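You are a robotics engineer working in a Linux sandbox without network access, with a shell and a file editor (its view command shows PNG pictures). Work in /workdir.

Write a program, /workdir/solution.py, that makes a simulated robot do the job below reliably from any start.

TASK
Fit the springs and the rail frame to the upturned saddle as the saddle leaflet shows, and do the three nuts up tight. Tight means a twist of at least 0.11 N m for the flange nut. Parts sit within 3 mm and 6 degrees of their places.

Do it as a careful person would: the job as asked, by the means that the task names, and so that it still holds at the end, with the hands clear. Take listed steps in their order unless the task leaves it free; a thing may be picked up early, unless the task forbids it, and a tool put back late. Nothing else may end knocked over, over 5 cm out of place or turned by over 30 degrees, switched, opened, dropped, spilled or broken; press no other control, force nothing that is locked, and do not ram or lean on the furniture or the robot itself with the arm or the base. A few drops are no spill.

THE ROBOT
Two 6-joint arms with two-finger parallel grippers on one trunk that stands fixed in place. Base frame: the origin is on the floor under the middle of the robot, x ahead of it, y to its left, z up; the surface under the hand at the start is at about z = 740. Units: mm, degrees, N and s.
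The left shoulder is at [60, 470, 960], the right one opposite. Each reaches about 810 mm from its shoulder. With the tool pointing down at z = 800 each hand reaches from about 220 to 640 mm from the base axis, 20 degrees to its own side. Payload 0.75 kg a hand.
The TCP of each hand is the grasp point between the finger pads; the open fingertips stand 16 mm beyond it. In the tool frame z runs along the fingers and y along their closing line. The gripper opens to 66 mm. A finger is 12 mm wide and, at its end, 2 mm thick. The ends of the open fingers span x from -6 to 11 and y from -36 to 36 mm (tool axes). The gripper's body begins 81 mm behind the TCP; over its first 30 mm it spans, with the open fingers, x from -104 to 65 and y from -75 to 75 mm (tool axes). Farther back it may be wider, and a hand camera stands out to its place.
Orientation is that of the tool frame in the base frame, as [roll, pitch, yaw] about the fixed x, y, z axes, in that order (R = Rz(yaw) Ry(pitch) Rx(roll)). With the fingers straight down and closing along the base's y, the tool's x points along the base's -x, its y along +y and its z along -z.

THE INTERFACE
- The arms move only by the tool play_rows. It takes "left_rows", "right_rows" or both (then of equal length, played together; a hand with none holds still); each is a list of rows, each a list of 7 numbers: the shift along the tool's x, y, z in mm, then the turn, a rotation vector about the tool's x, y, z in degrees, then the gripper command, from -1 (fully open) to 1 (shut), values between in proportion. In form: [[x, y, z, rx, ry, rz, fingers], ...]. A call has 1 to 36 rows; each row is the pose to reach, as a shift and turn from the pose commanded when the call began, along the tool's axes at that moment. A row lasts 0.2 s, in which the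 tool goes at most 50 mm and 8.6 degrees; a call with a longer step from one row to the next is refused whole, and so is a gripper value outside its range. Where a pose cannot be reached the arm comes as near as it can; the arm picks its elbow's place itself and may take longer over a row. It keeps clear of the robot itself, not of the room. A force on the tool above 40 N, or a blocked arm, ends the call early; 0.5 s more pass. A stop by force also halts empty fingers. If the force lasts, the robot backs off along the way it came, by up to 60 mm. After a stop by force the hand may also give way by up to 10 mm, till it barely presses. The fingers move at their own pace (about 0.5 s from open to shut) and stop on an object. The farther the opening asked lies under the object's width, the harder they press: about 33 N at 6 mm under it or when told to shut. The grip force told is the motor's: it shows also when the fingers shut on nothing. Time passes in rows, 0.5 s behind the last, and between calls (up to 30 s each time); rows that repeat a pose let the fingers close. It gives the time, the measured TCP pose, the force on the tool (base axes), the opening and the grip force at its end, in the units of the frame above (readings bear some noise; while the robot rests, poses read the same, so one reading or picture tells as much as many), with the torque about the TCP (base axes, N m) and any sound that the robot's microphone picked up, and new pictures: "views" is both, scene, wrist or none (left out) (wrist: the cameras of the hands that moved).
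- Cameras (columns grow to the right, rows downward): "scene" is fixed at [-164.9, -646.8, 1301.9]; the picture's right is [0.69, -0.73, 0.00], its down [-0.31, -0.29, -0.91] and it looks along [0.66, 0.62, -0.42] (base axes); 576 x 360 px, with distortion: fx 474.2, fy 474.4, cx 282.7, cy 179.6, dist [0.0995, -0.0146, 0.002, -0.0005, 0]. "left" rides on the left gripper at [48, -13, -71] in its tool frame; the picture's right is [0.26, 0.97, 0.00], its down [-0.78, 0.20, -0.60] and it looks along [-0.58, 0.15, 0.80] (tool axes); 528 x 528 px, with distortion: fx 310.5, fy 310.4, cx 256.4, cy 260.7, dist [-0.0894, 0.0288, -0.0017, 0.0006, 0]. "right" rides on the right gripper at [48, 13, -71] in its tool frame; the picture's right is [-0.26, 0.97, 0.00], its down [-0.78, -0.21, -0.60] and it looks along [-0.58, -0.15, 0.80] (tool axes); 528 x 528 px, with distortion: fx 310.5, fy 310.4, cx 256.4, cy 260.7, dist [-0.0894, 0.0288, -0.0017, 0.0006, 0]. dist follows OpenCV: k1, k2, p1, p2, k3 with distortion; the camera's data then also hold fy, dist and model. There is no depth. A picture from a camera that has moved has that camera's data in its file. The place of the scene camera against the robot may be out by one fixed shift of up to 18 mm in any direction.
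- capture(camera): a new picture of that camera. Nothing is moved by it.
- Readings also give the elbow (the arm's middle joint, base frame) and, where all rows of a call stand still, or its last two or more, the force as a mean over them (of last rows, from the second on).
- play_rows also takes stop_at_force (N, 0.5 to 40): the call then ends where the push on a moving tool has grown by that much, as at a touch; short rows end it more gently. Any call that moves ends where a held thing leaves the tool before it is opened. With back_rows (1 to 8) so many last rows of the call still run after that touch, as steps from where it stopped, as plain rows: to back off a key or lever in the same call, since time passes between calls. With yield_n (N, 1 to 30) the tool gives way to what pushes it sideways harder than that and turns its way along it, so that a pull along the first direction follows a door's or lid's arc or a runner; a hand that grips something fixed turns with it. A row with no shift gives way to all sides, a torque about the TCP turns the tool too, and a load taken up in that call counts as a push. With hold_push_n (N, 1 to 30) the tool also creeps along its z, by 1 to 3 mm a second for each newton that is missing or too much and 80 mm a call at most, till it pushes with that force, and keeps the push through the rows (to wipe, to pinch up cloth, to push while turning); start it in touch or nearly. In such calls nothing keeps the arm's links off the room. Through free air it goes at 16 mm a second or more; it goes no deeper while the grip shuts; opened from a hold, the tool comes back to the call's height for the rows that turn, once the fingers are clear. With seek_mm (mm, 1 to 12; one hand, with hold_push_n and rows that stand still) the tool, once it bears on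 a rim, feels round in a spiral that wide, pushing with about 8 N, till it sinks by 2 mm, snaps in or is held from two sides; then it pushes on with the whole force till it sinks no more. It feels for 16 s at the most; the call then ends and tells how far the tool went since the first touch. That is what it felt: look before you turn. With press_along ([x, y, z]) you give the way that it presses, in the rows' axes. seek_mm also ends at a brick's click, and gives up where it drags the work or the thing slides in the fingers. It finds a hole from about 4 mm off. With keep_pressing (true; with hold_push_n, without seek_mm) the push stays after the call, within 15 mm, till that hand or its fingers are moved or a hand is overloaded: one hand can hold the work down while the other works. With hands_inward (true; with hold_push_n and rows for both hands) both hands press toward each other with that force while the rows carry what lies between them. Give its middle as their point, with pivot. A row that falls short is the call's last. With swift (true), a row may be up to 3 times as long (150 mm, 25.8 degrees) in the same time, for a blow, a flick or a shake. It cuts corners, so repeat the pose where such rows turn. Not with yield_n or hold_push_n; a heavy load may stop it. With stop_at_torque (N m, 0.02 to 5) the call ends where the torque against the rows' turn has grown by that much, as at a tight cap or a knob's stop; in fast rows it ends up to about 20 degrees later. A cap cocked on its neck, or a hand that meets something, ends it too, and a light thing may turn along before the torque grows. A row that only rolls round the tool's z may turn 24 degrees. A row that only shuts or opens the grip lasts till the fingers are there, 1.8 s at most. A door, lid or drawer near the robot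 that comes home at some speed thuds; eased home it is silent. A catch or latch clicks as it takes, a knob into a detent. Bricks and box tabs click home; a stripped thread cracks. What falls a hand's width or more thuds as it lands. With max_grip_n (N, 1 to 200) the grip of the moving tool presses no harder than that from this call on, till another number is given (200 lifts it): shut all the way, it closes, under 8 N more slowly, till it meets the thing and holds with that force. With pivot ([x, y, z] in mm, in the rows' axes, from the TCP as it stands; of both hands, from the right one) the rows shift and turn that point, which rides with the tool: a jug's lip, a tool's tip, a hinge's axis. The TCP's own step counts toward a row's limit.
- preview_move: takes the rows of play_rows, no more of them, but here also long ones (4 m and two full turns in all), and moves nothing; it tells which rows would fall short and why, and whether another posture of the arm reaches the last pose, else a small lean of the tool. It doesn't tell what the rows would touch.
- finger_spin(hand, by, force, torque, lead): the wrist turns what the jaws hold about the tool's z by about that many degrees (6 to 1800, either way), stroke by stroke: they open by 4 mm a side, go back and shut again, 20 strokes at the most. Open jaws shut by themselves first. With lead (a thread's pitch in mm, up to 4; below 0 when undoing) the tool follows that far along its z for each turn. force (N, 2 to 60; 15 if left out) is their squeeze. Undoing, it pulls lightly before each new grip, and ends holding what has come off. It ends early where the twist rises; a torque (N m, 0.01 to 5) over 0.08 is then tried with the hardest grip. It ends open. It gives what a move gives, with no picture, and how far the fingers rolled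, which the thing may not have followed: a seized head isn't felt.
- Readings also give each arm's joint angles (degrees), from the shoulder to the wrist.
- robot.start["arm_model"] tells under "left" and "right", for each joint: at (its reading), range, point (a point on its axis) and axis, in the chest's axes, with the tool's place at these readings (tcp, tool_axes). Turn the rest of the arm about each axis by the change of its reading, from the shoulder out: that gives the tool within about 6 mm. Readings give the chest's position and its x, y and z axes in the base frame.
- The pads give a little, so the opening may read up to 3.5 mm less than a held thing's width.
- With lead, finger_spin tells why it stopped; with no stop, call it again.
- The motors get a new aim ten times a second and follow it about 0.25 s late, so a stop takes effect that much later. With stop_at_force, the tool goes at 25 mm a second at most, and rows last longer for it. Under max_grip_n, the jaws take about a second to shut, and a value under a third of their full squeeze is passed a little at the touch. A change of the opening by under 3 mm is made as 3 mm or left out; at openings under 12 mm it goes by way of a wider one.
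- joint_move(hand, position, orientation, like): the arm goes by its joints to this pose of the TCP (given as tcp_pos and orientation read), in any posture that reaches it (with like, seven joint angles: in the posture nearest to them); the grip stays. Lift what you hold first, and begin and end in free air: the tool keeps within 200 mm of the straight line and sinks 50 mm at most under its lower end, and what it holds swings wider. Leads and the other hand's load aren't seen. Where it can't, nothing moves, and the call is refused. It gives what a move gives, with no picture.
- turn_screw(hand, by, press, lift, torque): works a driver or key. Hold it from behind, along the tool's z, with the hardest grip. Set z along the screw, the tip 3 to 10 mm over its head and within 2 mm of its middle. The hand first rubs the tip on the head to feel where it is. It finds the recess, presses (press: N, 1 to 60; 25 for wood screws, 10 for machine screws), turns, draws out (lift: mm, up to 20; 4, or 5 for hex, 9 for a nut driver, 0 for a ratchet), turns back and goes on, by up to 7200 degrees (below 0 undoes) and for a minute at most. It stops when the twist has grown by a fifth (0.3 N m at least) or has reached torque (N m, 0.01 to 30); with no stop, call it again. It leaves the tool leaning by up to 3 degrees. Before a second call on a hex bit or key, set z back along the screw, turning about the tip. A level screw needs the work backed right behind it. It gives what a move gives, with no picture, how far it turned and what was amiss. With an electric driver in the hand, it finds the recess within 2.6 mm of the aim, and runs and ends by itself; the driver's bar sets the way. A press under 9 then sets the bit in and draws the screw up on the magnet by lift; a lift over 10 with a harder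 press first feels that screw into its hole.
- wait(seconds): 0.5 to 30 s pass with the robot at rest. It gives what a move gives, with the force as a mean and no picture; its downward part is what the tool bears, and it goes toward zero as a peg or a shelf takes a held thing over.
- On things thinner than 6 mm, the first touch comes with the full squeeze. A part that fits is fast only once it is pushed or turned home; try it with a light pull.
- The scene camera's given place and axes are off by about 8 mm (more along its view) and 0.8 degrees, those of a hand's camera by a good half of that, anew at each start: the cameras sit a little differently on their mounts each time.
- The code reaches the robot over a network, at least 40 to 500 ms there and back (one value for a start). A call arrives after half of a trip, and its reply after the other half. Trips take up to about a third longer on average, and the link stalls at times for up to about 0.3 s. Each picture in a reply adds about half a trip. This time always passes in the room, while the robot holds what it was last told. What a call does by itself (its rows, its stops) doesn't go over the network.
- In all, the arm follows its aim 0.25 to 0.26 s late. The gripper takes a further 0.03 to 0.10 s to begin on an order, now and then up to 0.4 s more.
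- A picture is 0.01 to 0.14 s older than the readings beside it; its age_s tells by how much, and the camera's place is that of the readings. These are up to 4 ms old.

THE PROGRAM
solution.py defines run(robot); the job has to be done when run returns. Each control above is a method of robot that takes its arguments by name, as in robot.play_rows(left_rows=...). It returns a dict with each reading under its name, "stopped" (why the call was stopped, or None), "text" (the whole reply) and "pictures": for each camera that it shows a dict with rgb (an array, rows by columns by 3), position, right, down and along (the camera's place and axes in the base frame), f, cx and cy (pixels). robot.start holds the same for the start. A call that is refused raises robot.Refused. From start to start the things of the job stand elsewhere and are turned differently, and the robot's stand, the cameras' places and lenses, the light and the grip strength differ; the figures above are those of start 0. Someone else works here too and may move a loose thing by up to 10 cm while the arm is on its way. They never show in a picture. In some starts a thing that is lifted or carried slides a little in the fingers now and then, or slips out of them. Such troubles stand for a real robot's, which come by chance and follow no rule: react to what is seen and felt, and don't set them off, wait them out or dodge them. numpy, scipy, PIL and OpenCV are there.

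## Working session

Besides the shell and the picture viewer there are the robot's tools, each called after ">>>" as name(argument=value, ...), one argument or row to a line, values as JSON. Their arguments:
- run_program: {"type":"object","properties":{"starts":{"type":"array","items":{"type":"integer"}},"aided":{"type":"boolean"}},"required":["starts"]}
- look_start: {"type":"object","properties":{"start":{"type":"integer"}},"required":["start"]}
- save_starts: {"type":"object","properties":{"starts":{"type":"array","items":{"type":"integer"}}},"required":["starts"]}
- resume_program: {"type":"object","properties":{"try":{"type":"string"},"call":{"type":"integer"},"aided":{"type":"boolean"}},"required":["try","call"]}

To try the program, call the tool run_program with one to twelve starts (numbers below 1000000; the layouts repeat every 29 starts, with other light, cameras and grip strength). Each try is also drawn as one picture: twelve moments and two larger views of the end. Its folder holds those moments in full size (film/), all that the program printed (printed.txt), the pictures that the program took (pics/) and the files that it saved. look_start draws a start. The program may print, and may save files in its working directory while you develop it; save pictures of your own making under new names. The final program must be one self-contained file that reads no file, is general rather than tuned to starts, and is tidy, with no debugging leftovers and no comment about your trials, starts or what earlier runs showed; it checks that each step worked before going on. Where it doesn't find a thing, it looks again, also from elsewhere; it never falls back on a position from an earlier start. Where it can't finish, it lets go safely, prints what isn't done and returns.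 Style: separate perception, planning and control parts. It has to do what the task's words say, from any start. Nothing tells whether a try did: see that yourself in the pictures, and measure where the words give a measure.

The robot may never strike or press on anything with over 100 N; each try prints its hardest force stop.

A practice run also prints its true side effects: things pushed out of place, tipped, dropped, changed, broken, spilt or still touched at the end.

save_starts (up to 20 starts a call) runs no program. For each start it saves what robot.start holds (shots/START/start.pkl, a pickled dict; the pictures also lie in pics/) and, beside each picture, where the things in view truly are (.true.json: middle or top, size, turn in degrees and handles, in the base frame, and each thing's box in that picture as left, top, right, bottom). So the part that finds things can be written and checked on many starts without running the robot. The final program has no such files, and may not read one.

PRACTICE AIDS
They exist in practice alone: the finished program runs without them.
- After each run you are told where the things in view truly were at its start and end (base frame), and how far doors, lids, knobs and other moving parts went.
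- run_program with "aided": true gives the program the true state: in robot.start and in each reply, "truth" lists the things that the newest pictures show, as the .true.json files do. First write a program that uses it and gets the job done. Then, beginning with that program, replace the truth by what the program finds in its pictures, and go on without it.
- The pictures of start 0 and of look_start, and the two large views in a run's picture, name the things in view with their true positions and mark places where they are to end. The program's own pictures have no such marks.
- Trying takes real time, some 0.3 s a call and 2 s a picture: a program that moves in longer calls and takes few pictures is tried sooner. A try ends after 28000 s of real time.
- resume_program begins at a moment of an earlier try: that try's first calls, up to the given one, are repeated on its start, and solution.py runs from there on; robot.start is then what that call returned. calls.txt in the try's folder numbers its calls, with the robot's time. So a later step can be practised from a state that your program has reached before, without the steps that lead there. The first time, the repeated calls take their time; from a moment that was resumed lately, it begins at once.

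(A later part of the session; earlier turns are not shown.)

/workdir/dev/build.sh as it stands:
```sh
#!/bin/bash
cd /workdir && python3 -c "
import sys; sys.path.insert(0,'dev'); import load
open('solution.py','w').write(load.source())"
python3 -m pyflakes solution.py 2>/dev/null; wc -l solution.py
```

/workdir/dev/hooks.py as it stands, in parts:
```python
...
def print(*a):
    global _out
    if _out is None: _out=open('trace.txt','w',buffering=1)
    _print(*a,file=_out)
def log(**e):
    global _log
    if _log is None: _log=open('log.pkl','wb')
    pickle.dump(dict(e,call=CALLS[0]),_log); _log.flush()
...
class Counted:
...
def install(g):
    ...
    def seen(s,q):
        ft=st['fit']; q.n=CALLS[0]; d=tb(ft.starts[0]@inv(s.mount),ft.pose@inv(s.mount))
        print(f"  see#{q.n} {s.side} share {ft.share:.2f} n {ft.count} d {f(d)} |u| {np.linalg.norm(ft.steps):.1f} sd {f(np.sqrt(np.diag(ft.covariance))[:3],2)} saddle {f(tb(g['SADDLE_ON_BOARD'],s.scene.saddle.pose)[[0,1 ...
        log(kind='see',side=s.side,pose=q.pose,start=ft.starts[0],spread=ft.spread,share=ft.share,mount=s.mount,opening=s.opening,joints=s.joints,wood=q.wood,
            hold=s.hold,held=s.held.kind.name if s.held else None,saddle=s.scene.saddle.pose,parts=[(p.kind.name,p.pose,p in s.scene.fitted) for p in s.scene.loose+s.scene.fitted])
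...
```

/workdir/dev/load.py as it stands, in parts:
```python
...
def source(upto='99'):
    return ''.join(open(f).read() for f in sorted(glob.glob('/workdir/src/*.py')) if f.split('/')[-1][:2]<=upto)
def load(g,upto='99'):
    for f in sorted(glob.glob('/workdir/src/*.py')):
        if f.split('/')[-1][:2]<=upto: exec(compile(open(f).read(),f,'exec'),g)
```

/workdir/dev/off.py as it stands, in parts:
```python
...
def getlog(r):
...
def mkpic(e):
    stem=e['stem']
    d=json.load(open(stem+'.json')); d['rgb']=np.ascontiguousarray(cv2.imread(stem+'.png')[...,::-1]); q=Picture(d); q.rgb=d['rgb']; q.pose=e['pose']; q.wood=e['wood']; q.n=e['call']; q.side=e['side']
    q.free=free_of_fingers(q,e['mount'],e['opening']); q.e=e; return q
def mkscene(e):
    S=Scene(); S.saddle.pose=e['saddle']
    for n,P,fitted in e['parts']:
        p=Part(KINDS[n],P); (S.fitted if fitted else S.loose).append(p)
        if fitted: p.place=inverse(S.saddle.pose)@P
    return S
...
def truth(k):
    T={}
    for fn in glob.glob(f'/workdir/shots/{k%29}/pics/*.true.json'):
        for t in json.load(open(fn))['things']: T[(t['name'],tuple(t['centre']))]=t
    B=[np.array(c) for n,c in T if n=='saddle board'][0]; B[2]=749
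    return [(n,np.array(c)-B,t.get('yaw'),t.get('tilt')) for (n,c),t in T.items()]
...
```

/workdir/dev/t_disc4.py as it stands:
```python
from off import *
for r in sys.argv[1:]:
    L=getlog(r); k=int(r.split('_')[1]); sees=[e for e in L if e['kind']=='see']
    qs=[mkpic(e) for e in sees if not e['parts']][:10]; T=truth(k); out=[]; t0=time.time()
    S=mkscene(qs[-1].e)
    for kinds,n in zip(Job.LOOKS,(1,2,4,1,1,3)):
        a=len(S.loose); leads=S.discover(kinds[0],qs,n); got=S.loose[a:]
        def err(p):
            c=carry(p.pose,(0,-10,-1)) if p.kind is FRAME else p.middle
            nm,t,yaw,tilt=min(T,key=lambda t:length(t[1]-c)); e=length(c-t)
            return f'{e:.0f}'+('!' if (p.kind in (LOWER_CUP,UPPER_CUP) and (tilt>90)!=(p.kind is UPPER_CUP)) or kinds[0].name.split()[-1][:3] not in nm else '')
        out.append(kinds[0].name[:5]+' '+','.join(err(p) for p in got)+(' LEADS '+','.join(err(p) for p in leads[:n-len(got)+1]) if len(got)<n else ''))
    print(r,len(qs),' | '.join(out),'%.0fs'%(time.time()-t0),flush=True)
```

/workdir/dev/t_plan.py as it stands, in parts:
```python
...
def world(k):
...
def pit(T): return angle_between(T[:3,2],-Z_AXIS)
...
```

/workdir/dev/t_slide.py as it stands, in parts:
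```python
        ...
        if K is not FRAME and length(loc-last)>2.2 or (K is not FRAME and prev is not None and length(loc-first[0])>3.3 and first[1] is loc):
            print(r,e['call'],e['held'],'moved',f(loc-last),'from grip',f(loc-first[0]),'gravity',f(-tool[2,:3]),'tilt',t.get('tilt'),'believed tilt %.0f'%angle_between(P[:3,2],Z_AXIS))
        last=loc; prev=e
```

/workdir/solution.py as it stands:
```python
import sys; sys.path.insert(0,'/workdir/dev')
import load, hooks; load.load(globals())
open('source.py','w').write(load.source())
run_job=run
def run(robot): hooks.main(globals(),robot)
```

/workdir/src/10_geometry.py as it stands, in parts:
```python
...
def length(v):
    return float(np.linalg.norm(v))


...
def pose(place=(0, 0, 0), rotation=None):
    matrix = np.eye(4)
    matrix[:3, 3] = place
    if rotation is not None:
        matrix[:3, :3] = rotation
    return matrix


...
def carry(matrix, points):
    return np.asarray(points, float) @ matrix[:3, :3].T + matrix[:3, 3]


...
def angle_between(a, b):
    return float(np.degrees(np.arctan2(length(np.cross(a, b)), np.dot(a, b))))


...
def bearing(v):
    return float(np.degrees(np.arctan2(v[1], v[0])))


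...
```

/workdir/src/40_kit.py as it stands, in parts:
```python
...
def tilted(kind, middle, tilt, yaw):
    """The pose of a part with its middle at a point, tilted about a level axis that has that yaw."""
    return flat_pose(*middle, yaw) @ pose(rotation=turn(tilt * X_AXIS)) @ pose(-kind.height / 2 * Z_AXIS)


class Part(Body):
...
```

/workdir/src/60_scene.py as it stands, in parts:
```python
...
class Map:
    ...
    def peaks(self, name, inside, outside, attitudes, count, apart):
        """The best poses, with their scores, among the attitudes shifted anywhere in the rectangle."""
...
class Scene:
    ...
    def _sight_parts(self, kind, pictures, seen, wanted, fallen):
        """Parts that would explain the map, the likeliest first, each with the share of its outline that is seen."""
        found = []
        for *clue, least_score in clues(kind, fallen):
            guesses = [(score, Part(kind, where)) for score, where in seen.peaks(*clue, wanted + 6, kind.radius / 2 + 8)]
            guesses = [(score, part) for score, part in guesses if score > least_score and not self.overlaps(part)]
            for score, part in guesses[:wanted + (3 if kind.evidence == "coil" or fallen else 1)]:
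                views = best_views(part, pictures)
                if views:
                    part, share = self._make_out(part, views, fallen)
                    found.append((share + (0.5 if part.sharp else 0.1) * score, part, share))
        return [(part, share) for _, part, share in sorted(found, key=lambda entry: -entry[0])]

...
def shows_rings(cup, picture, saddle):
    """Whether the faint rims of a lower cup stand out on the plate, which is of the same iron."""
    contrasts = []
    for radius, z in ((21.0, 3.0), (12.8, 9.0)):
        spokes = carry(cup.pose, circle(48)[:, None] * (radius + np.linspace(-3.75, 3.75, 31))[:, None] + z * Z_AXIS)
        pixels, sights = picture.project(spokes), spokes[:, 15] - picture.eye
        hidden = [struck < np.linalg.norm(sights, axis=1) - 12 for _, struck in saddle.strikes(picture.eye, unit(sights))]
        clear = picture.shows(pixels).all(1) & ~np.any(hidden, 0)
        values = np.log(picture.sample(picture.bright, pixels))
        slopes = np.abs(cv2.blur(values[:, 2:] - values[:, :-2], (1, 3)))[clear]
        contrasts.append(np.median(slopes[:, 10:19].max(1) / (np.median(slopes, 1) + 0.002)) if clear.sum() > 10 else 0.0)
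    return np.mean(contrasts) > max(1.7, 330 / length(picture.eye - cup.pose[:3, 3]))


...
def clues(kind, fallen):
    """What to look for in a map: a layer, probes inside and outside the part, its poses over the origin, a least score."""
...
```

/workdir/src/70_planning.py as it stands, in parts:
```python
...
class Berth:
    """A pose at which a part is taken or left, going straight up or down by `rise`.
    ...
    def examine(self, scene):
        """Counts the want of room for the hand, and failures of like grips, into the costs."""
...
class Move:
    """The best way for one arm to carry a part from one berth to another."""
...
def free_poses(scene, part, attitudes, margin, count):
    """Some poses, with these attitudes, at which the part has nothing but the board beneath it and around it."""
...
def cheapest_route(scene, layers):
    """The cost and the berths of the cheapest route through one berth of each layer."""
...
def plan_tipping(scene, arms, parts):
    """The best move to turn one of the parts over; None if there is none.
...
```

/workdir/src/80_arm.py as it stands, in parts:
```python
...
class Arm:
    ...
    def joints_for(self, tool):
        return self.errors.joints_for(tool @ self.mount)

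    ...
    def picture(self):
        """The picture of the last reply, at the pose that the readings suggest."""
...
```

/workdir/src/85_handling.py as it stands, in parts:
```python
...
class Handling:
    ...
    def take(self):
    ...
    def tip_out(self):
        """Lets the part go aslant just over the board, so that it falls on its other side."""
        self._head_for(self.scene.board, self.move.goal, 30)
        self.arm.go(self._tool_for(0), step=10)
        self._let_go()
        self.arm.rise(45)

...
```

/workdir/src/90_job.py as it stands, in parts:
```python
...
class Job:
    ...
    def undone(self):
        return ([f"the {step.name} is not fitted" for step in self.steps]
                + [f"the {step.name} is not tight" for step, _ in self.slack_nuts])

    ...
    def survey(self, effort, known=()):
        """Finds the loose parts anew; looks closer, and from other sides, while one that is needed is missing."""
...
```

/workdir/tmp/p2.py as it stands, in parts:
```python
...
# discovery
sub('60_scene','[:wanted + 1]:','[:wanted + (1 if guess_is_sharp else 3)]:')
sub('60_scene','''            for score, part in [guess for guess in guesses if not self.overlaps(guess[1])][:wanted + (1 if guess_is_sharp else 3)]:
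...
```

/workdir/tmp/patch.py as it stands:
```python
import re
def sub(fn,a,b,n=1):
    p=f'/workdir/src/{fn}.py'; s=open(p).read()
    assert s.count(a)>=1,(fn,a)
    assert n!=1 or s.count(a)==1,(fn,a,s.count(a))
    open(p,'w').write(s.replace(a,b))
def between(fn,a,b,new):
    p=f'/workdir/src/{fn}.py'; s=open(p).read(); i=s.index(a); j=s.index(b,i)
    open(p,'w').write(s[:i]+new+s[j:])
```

```bash
cd /workdir/dev && sed -n 1,80p ../src/30_picture.py; cat > t_frame.py <<'EOF'
from off import *
old=evidence_layer
def evidence_layer(picture,name,gap=7):
    if name.startswith('d') and (name,gap) not in picture.evidence:
        k=int(name[2:]); lb=np.log(picture.bright).astype(np.float32)
        bh=cv2.morphologyEx(lb,cv2.MORPH_BLACKHAT,cv2.getStructuringElement(cv2.MORPH_ELLIPSE,(k,k)))
        layer=np.clip((bh-0.15)/0.5,0,1)
        if name[1]=='g': layer=layer*old(picture,'grey')
        picture.evidence[name,gap]=cv2.GaussianBlur(layer.astype(np.float32),(0,0),1.2)
    return old(picture,name,gap)
for r in sys.argv[1:]:
    L=getlog(r); k=int(r.split('_')[1]); sees=[e for e in L if e['kind']=='see']
    qs=[mkpic(e) for e in sees if not e['parts']][:10]; T=[t for t in truth(k) if t[0]=='rail frame'][0]; t0=time.time()
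    S=mkscene(qs[-1].e); seen=Map(qs,S.LOW,S.HIGH)
    *clue,least=clues(FRAME,False)[0]
    print(r,end=' ')
    for nm in ('db15','dg15','dg31'):
        print(nm,' '.join(f"{s:.2f}:{length(carry(w,(0,-10,-1))-T[1]):.0f}" for s,w in seen.peaks(nm,*clue[1:],3,30)),end=' | ',flush=True)
    print()
EOF
timeout 570 python3 t_frame.py 027_148 027_154 027_156 027_160 027_166 029_178 029_180 029_191 029_174 027_153
```

```text
class Body:
    """Solids that move as one. Its pose is None while its place is unknown."""

    def __init__(self, solids, where=None):
        self.solids, self.pose = solids, where
        self.sharp = solids[0].look != COIL     # whether its outline is fine enough to steer by

    def outline(self, eye):
        local = carry(inverse(self.pose), eye)
        pieces = [solid.outline(local) for solid in self.solids]
        looks = np.repeat([solid.look for solid in self.solids], [len(points) for points, _ in pieces])
        points, normals = (np.concatenate(column) for column in zip(*pieces))
        return carry(self.pose, points), normals @ self.pose[:3, :3].T, looks

    def strikes(self, eye, rays):
        local, turned = carry(inverse(self.pose), eye), rays @ self.pose[:3, :3]
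        return [(solid.look, solid.strike(local, turned)) for solid in self.solids]

    def surface(self):
        points, radii = (np.concatenate(column) for column in zip(*(solid.surface() for solid in self.solids)))
        return carry(self.pose, points), radii

    def at(self, where):
        return Body(self.solids, where)


# ======================================================================================
# Perception: pictures, their edges, and poses fitted to the edges
# ======================================================================================


class Picture:
    """A hand camera's picture. Its pose (x right, y down, z along the view) is set from outside."""

    def __init__(self, data):
        self.size = np.array(np.shape(data["rgb"])[1::-1])
        self.focal = np.array([data["f"], data.get("fy", data["f"])], float)
        self.centre = np.array([data["cx"], data["cy"]], float)
        self.dist = np.array(data.get("dist", np.zeros(5)), float)
        self.pose = np.eye(4)
        self.free = np.ones(self.size[::-1], bool)      # where the fingers are not
        self.wood, self.evidence = 0.4, {}              # the warmth of the board in it; layers made from that
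        red, green, blue = cv2.split(cv2.GaussianBlur(np.asarray(data["rgb"], np.float32), (0, 0), 0.6))
        self.bright, self.blue = (red + green) / 2 + 12, blue + 12
        self.yellow = 2.1 * np.log(green + 12) - 1.1 * np.log(red + 12) - np.log(self.blue)     # high on brass, not on leather

    @property
    def eye(self):
        return self.pose[:3, 3]

    @cached_property
    def warm(self):
        """High on brass, middling on wood and leather, low on iron and steel, in light and shade alike."""
        return np.log(self.bright / self.blue)

    def coil_layers(self, width):
        """With gaps of that many pixels closed: the warmth, and the depth of the fine pattern."""
        brush = cv2.getStructuringElement(cv2.MORPH_ELLIPSE, (int(width) | 1,) * 2)
        level = np.log(self.bright + 12)
        pattern = cv2.morphologyEx(level, cv2.MORPH_CLOSE, brush) - cv2.morphologyEx(level, cv2.MORPH_OPEN, brush)
        return cv2.morphologyEx(self.warm, cv2.MORPH_OPEN, brush), pattern

    def project(self, points):
        """Pixels of points; points that are not well ahead of the lens land far outside."""
        local = (np.asarray(points, float) - self.eye) @ self.pose[:3, :3]
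        depth = np.maximum(local[..., 2], 1e-3)
        x, y = local[..., 0] / depth, local[..., 1] / depth
        r2 = x * x + y * y
        ahead = r2 < 2.6
        x, y, r2 = np.where(ahead, x, 0), np.where(ahead, y, 0), np.where(ahead, r2, 0)
        k1, k2, p1, p2, k3 = self.dist
        gain = 1 + r2 * (k1 + r2 * (k2 + r2 * k3))
        bent = np.stack([x * gain + 2 * p1 * x * y + p2 * (r2 + 2 * x * x),
                         y * gain + 2 * p2 * x * y + p1 * (r2 + 2 * y * y)], -1)
        return np.where(ahead[..., None], bent * self.focal + self.centre, -1e4)

    def rays(self, pixels):
        matrix = np.array([[self.focal[0], 0, self.centre[0]], [0, self.focal[1], self.centre[1]], [0, 0, 1]])
        flat = cv2.undistortPointsIter(np.asarray(pixels, float).reshape(-1, 1, 2), matrix, self.dist,
                                       None, None, (cv2.TERM_CRITERIA_COUNT, 12, 0)).reshape(-1, 2)
027_148 db15 0.28:467 0.28:599 0.27:378 | dg15 0.28:467 0.28:599 0.27:378 | dg31 0.28:467 0.28:599 0.27:378 | 
027_154 db15 0.27:599 0.27:478 0.26:368 | dg15 0.27:599 0.27:478 0.26:368 | dg31 0.27:599 0.27:478 0.26:368 | 
027_156 db15 0.31:242 0.28:210 0.28:607 | dg15 0.31:242 0.28:210 0.28:607 | dg31 0.31:242 0.28:210 0.28:607 | 
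027_160 db15 0.30:471 0.28:594 0.28:240 | dg15 0.30:471 0.28:594 0.28:240 | dg31 0.30:471 0.28:594 0.28:240 | 
027_166 db15 0.27:569 0.27:457 0.26:672 | dg15 0.27:569 0.27:457 0.26:672 | dg31 0.27:569 0.27:457 0.26:672 | 
029_178 db15 0.28:557 0.27:135 0.26:527 | dg15 0.28:557 0.27:135 0.26:527 | dg31 0.28:557 0.27:135 0.26:527 | 
029_180 db15 0.29:117 0.27:550 0.27:48 | dg15 0.29:117 0.27:550 0.27:48 | dg31 0.29:117 0.27:550 0.27:48 | 
029_191 db15 0.31:481 0.26:615 0.26:179 | dg15 0.31:481 0.26:615 0.26:179 | dg31 0.31:481 0.26:615 0.26:179 | 
029_174 db15 0.33:6 0.27:470 0.26:613 | dg15 0.33:6 0.27:470 0.26:613 | dg31 0.33:6 0.27:470 0.26:613 | 
027_153 db15 0.50:3 0.31:69 0.29:175 | dg15 0.50:3 0.31:69 0.29:175 | dg31 0.50:3 0.31:69 0.29:175 | 
```

```bash
cd /workdir/dev && sed -i 's/^for r in sys.argv\[1:\]:/import off; off.evidence_layer=evidence_layer\nfor r in sys.argv[1:]:/' t_frame.py && timeout 570 python3 t_frame.py 027_148 027_154 027_156 027_160 027_166 029_178 029_180 029_191 029_174 027_153
```

```text
027_148 db15 0.30:14 0.22:56 0.21:28 | dg15 0.21:14 0.19:50 0.17:164 | dg31 0.24:14 0.21:50 0.21:132 | 
027_154 db15 0.22:24 0.17:571 0.16:619 | dg15 0.18:25 0.15:613 0.13:538 | dg31 0.21:25 0.21:622 0.19:539 | 
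027_156 db15 0.19:25 0.17:558 0.16:201 | dg15 0.15:25 0.14:195 0.13:193 | dg31 0.26:192 0.20:171 0.19:25 | 
027_160 db15 0.23:25 0.15:179 0.15:201 | dg15 0.20:25 0.15:179 0.11:194 | dg31 0.27:25 0.20:191 0.19:182 | 
027_166 db15 0.23:24 0.18:613 0.18:662 | dg15 0.17:637 0.17:26 0.13:564 | dg31 0.20:582 0.20:637 0.19:24 | 
029_178 db15 0.18:59 0.17:129 0.16:254 | dg15 0.14:129 0.14:202 0.13:169 | dg31 0.16:127 0.16:133 0.16:202 | 
029_180 db15 0.18:75 0.17:82 0.17:605 | dg15 0.16:199 0.16:589 0.13:558 | dg31 0.20:544 0.20:182 0.20:122 | 
029_191 db15 0.22:8 0.19:87 0.17:599 | dg15 0.15:201 0.15:177 0.14:150 | dg31 0.19:10 0.19:548 0.18:178 | 
029_174 db15 0.36:6 0.23:51 0.22:45 | dg15 0.23:5 0.19:57 0.18:49 | dg31 0.29:5 0.23:57 0.21:49 | 
027_153 db15 0.30:9 0.17:34 0.16:75 | dg15 0.19:9 0.15:123 0.15:34 | dg31 0.23:7 0.20:103 0.19:104 | 
```

```bash
cd /workdir && python3 - <<'EOF'
import sys; sys.path.insert(0,'tmp')
from patch import *
sub('60_scene','''            guesses = [(score, Part(kind, where)) for score, where in seen.peaks(*clue, wanted + 6, kind.radius / 2 + 8)]
''','''            peaks = seen.peaks(*clue, wanted + 6, min(kind.radius / 2 + 8, 30))
            guesses = [(score, Part(kind, where)) for score, where in peaks]
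''')
sub('60_scene','''guesses[:wanted + (3 if kind.evidence == "coil" or fallen else 1)]''','''guesses[:wanted + 3]''')
EOF
cd dev; (timeout 560 python3 t_disc4.py 029_180 029_178 029_191 029_184 029_186 029_190 > /tmp/o1.txt &  timeout 560 python3 t_disc4.py 027_148 027_154 027_156 027_160 027_166 027_158 027_164 027_171 > /tmp/o2.txt; wait); cat /tmp/o1.txt /tmp/o2.txt
```

```text
029_180 10 rail  2 | large 1 LEADS 8,4 | lower 1,1,1,1 | cross 1 | nose  1 | flang 1,1,1 19s
029_178 10 rail  2 | large 0,1 | lower 1,1,1,1 | cross 1 | nose   LEADS 0,10 | flang 1,1,1 18s
029_191 10 rail  1 | large 0 LEADS 0,159! | lower 1,1,1,1 | cross 1 | nose  1 | flang 1,1,1 16s
029_184 10 rail  2 | large 1 LEADS 2,13 | lower 1,1,1,1 | cross 1 | nose  1 | flang 1,1 LEADS 1 16s
029_186 10 rail  1 | large 0 LEADS 1 | lower 1,1,1,1 | cross 1 | nose  1 | flang 1,1,1 17s
029_190 10 rail  2 | large 2 LEADS 11,11 | lower 1,1,1,1 | cross 1 | nose  1 | flang 1,1 LEADS 2 18s
027_148 10 rail  2 | large 1,0 | lower 1,1,1,1 | cross 1 | nose   LEADS 2,2 | flang 1,1,1 20s
027_154 10 rail  2 | large 0,0 | lower 1,1,1,1 | cross 1 | nose  0 | flang 1,1 LEADS 1 17s
027_156 10 rail  2 | large 1,1 | lower 1,1,1,1 | cross 1 | nose  1 | flang 1,1,1 15s
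027_160 10 rail  2 | large 0,2 | lower 1,1,1,1 | cross 1 | nose  1 | flang 1,1,1 15s
027_166 10 rail  2 | large 0 LEADS 0,11 | lower 1,1,1,1 | cross 1 | nose  1 | flang 1,1,1 20s
027_158 10 rail  1 | large 0,0 | lower 1,1,1,1 | cross 1 | nose  0 | flang 1,1 LEADS 1 17s
027_164 10 rail  2 | large 1,0 | lower 1,1,1,1 | cross 1 | nose  0 | flang 1,1,1 16s
027_171 10 rail  2 | large 0,1 | lower 1,1,1,1 | cross 1 | nose  0 | flang 1,1 LEADS 1 15s
```

```bash
cd /workdir/dev && cat > t_tip.py <<'EOF'
from t_plan import *
rng=np.random.default_rng(1)
for k in map(int,sys.argv[1:]):
    for case in ('nut side','nut head','upper cup','lower cup'):
        S,arms,B=world(k)
        kind={'n':NUT,'u':UPPER_CUP,'l':LOWER_CUP}[case[0]]
        p=[q for q in S.loose if q.kind is kind][0]
        sp=list(free_poses(S,p,[np.eye(4)],10,30)); w=sp[rng.integers(len(sp))]
        if case=='nut side': p.pose=tilted(NUT,w[:3,3]+8*Z_AXIS,98,rng.uniform(0,360))
        elif case=='nut head': p.pose=tilted(NUT,w[:3,3]+5.5*Z_AXIS,180,rng.uniform(0,360))
        else: p.pose=w
        t0=time.time(); m=plan_tipping(S,arms,[p])
        if m is None: print(k,case,p.pose[:3,3],'NONE','%.1fs'%(time.time()-t0)); continue
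        w=arms.index(m.arm); A,Bq=m.source.where@m.grip,m.goal@m.grip
        print(k,case,p.pose[:3,3],m.arm.side,'cost %.1f+%.1f'%(m.source.taking[w,m.family],m.target.leaving[w,m.family]),'pitch %.0f->%.0f'%(pit(A),pit(Bq)),'yaw %.0f->%.0f'%(bearing(-A[:3,0]),bearing(-Bq[:3,0])),'goal',m.goal[:3,3],'tilt %.0f'%angle_between(m.goal[:3,2],Z_AXIS),'q',m.arm.joints_for(A).round(),m.arm.joints_for(Bq).round(),'%.1fs'%(time.time()-t0),flush=True)
EOF
timeout 500 python3 t_tip.py 0 1 5 14 22
```

```text
0 nut side [-130.33  277.18    8.77] NONE 0.7s
0 nut head [120. 306.  11.] left cost 2.0+2.5 pitch 30->58 yaw 82->-10 goal [-113.41 -101.05   16.19] tilt 92 q [ -5. -21.  46. -32.  70. -74.] [ -76.  -16.   49.   72.   55. -110.] 0.8s
0 upper cup [ -24. -221.    0.] right cost 1.3+3.8 pitch 35->77 yaw 120->90 goal [  24.   -335.83   41.69] tilt 112 q [ 48. -31.  69. -36.  68. -53.] [  -9.  -25.   80.   75.   84. -145.] 0.4s
0 lower cup [ -12. -238.    0.] right cost 4.3+5.2 pitch 40->72 yaw 120->-30 goal [ -32.39 -206.09   41.69] tilt 112 q [ 47. -29.  69. -41.  70. -51.] [ 61. -30.  86. -79.  76. 145.] 0.5s
1 nut side [-134.52 -208.83    8.77] right cost 6.6+4.3 pitch 28->60 yaw 62->70 goal [  95.67 -340.9    10.58] tilt 10 q [ 38. -42.  91. -12.  68. -17.] [ -16.  -26.   75.   72.   65. -134.] 0.7s
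1 nut head [132.  34.  11.] right cost 3.2+2.1 pitch 40->49 yaw -112->59 goal [106.12  -5.17  16.19] tilt 92 q [ 30. -14.  36.  38.  41. 119.] [ 24. -20.  51.  61.  44. -82.] 0.7s
1 upper cup [ -24. -255.    0.] right cost 1.3+3.0 pitch 40->72 yaw 15->90 goal [  24.   -335.83   41.69] tilt 112 q [ 17. -18.  45.   1. 103.   2.] [ -20.  -25.   74.   63.   89. -142.] 0.4s
1 lower cup [  48. -119.    0.] right cost 6.1+4.0 pitch 40->72 yaw -105->90 goal [  24.   -335.83   41.69] tilt 112 q [ 16. -36.  84.  64.  38.  69.] [ -20.  -25.   74.   63.   89. -142.] 0.4s
5 nut side [107.06 141.37   8.77] NONE 0.7s
5 nut head [-120. -136.   11.] right cost 1.8+2.3 pitch 40->49 yaw 131->59 goal [  94.12 -345.17   16.19] tilt 92 q [ 63. -17.  43. -37.  83. -57.] [  3. -22.  55.  59.  58. -95.] 0.8s
5 upper cup [ 108. -136.    0.] right cost 4.3+3.6 pitch 35->77 yaw -135->90 goal [  24.   -335.83   41.69] tilt 112 q [ 32. -15.  36.  13.  35. 158.] [  -2.  -19.   66.   79.   82. -136.] 0.4s
5 lower cup [ -12. -204.    0.] right cost 2.7+4.3 pitch 35->77 yaw 165->90 goal [  24.   -335.83   41.69] tilt 112 q [ 47. -31.  71. -48.  43. -84.] [  -2.  -19.   66.   80.   82. -136.] 0.4s
14 nut side [ 89.29 -66.7    8.77] NONE 0.7s
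14 nut head [-132. -306.   11.] right cost 3.2+2.9 pitch 30->59 yaw 69->54 goal [  94.12 -345.17   16.19] tilt 92 q [ 25. -55. 119. -27.  51. -23.] [ -24.  -29.   79.   62.   72. -126.] 0.7s
14 upper cup [-108.  -34.    0.] right cost 8.1+3.9 pitch 35->77 yaw -105->90 goal [  24.   -335.83   41.69] tilt 112 q [ 37. -54. 123. 110.  22.  36.] [ -29.  -24.   79.   59.   95. -150.] 0.3s
14 lower cup [-108.  255.    0.] left cost 2.5+4.6 pitch 40->72 yaw -0->10 goal [124.11 204.72  41.69] tilt 112 q [-41. -22.  54. -25.  90. -34.] [ -57.  -16.   55.   89.   61. -125.] 0.4s
22 nut side [-87.11 250.53   8.77] left cost 1.8+2.1 pitch 38->53 yaw 55->-39 goal [-108.33  -50.1    10.58] tilt 10 q [-26. -35.  82. -45.  60. -52.] [-73. -13.  40.  63.  41. -82.] 0.7s
22 nut head [  84. -102.   11.] right cost 2.0+2.6 pitch 35->54 yaw -77->-17 goal [ 115.24 -201.25   16.19] tilt 92 q [ 16. -20.  47.  39.  67.  76.] [ 35. -27.  71. -71.  54. 109.] 0.7s
22 upper cup [ 96. 136.   0.] left cost 6.2+3.9 pitch 40->72 yaw 105->10 goal [124.11 204.72  41.69] tilt 112 q [ -31.  -18.   45.  -43.   41. -108.] [ -49.  -18.   59.   96.   55. -128.] 0.3s
22 lower cup [108. 136.   0.] left cost 6.9+4.7 pitch 40->72 yaw 120->10 goal [124.11 204.72  41.69] tilt 112 q [ -33.  -20.   50.  -37.   28. -125.] [ -49.  -18.   59.   96.   55. -127.] 0.4s
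```

```bash
cd /workdir && cat dev/droptest.py; cat dev/load.py; cat dev/t.sh
```

```text
# practice only: lets parts go in mid-carry to learn how they land
import sys; sys.path.insert(0,'/workdir/dev')
import load, hooks; load.load(globals())
def run(robot):
    g=globals(); hooks.install(g); R=hooks.Counted(robot); out=open('drops.txt','w',buffering=1)
    rng=np.random.default_rng(int(abs(robot.start['left_tcp_pos'][0]*1000+robot.start['right_force'][0]*1e5)))
    job=Job(R); job.survey(0)
    steps=list(job.steps); rng.shuffle(steps)
    for step in steps:
        try:
            parts=[p for p in job.scene.loose if p.kind is step.kind]
            if not parts: continue
            plan=plan_move(job.scene,job.arms,parts,raised(job.scene.saddle.pose@step.place,step.drop),step.gates[0]+12)
            if plan is None: continue
            move,_=plan; job.make_room(move.arm); H=job.handling=Handling(move); H.take(); arm=move.arm
            H.anchor,H.place=job.scene.saddle,inverse(job.scene.saddle.pose)@move.goal
            path=way_over(arm,H._tool_for((step.gates[0]-step.drop+18)*Z_AXIS),job.scene.obstacles(),12)
            rows=paced(arm.linkage,path,30,6.2); k=int(rng.uniform(0.15,0.9)*len(rows))
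            aims=[j+arm.lag.sag(j) for j in rows[:k+3]]
            if len(aims)>36: arm._play(aims[:-30]); aims=aims[-30:]; 
            origin=inverse(arm.linkage.tool(arm.aim)); st=[origin@arm.linkage.tool(a) for a in aims]
            rws=[[*map(float,s[:3,3]),*map(float,rotvec_of(s)),1.0 if i<len(st)-3 else grip_for(H.width+6)] for i,s in enumerate(st)]
            arm._call('play_rows',**{arm.side+'_rows':rws}); arm.aim=aims[-1]; arm.grip=grip_for(H.width+6)
            at=(arm.tool@arm.hold)[:3,3]; arm.held=None
            R.wait(seconds=2.0); arm.grip=-1.0
            arm.rise(15)
        except Setback as s:
            out.write(f'{step.kind.name} setback {s}\n')
            try: job.recover()
            except Setback: break

    job.scene.loose=[]; T={}; out.write(f'SURVEY c{hooks.CALLS[0]}\n')
    def note():
        for t in hooks.LAST['truth']: T[t['name'],tuple(np.round(np.array(t['centre'])/6))]=t
    for arm in job.arms:
        job.make_room(arm)
        for x,y in job.SIGHTS[arm.side]: job.view(arm,[(x,y,10)],300); note()
    B=[np.array(t['centre']) for t in T.values() if t['name']=='saddle board'][0]; B[2]=749
    todo=[t for t in T.values() if any(k in t['name'] for k in ('spring','flange nut','brace','frame')) and t['centre'][2]>700]
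    for t in sorted(todo,key=lambda t:t['centre'][1]):
        p=np.array(t['centre'])-B; c=hooks.CALLS[0]
        try: job.close_views(p)
        except Setback as s: out.write(f'setback {s}\n')
        out.write(f"PART {t['name']}|{c}|{hooks.CALLS[0]}|{p.tolist()}|{t.get('tilt')}|{t['yaw']}\n")
import glob,sys
def source(upto='99'):
    return ''.join(open(f).read() for f in sorted(glob.glob('/workdir/src/*.py')) if f.split('/')[-1][:2]<=upto)
def load(g,upto='99'):
    for f in sorted(glob.glob('/workdir/src/*.py')):
        if f.split('/')[-1][:2]<=upto: exec(compile(open(f).read(),f,'exec'),g)
t () 
{ 
    awk -v a="$2" -v b="$3" '{ if (match($0,/ c[0-9]+ /)) c=substr($0,RSTART+2,RLENGTH-3)+0; if (c>=a && c<=b) print }' runs/$1/trace.txt | cut -c1-${4:-175}
}
```

```bash
cd /workdir && cat > dev/tiptest.py <<'EOF'
# practice only: turns a cup or a nut over on purpose, then lets the job put that right
import sys, os; sys.path.insert(0,'/workdir/dev')
import load, hooks; load.load(globals())
open('source.py','w').write(load.source())
def run(robot):
    g=globals(); hooks.install(g); R=hooks.Counted(robot)
    rng=np.random.default_rng(int(abs(robot.start['left_tcp_pos'][0]*1000+robot.start['right_force'][0]*1e5)))
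    mode=int(os.getcwd().split('start')[-1])%2 if 'start' in os.getcwd() else int(rng.integers(2))
    print('MODE',mode,os.getcwd())
    job=Job(R); job.survey(0); S=job.scene
    if mode==0:
        move=plan_tipping(S,job.arms,[p for p in S.loose if p.kind is LOWER_CUP][:1])
        job.take(move).tip_out(); job.steps=job.steps[:6]
        job.undone=lambda: job.steps[4:]
    else:
        nut=[p for p in S.loose if p.kind is NUT][0]
        att=[tilted(NUT,(0,0,55),50,yaw) for yaw in range(0,360,30)]
        source,*targets=[Berth(job.arms,nut,w) for w in [nut.pose,*free_poses(S,nut,att,35.0,200)]]
        cost,route=cheapest_route(S,[[source.examine(S)],targets])
        job.take(Move(*route)).tip_out(); job.steps=job.steps[-3:]
        job.undone=lambda: job.steps
    job.surveyed=False
    print('TURNED OVER')
    job.run(); print('left',[s.name for s in job.undone()])
EOF
cp dev/tiptest.py solution.py; python3 -m pyflakes dev/tiptest.py | grep -v "undefined name"; dev/build.sh; cp dev/tiptest.py solution.py
```

```text
2633 solution.py
python3.13: No module named pyflakes
```

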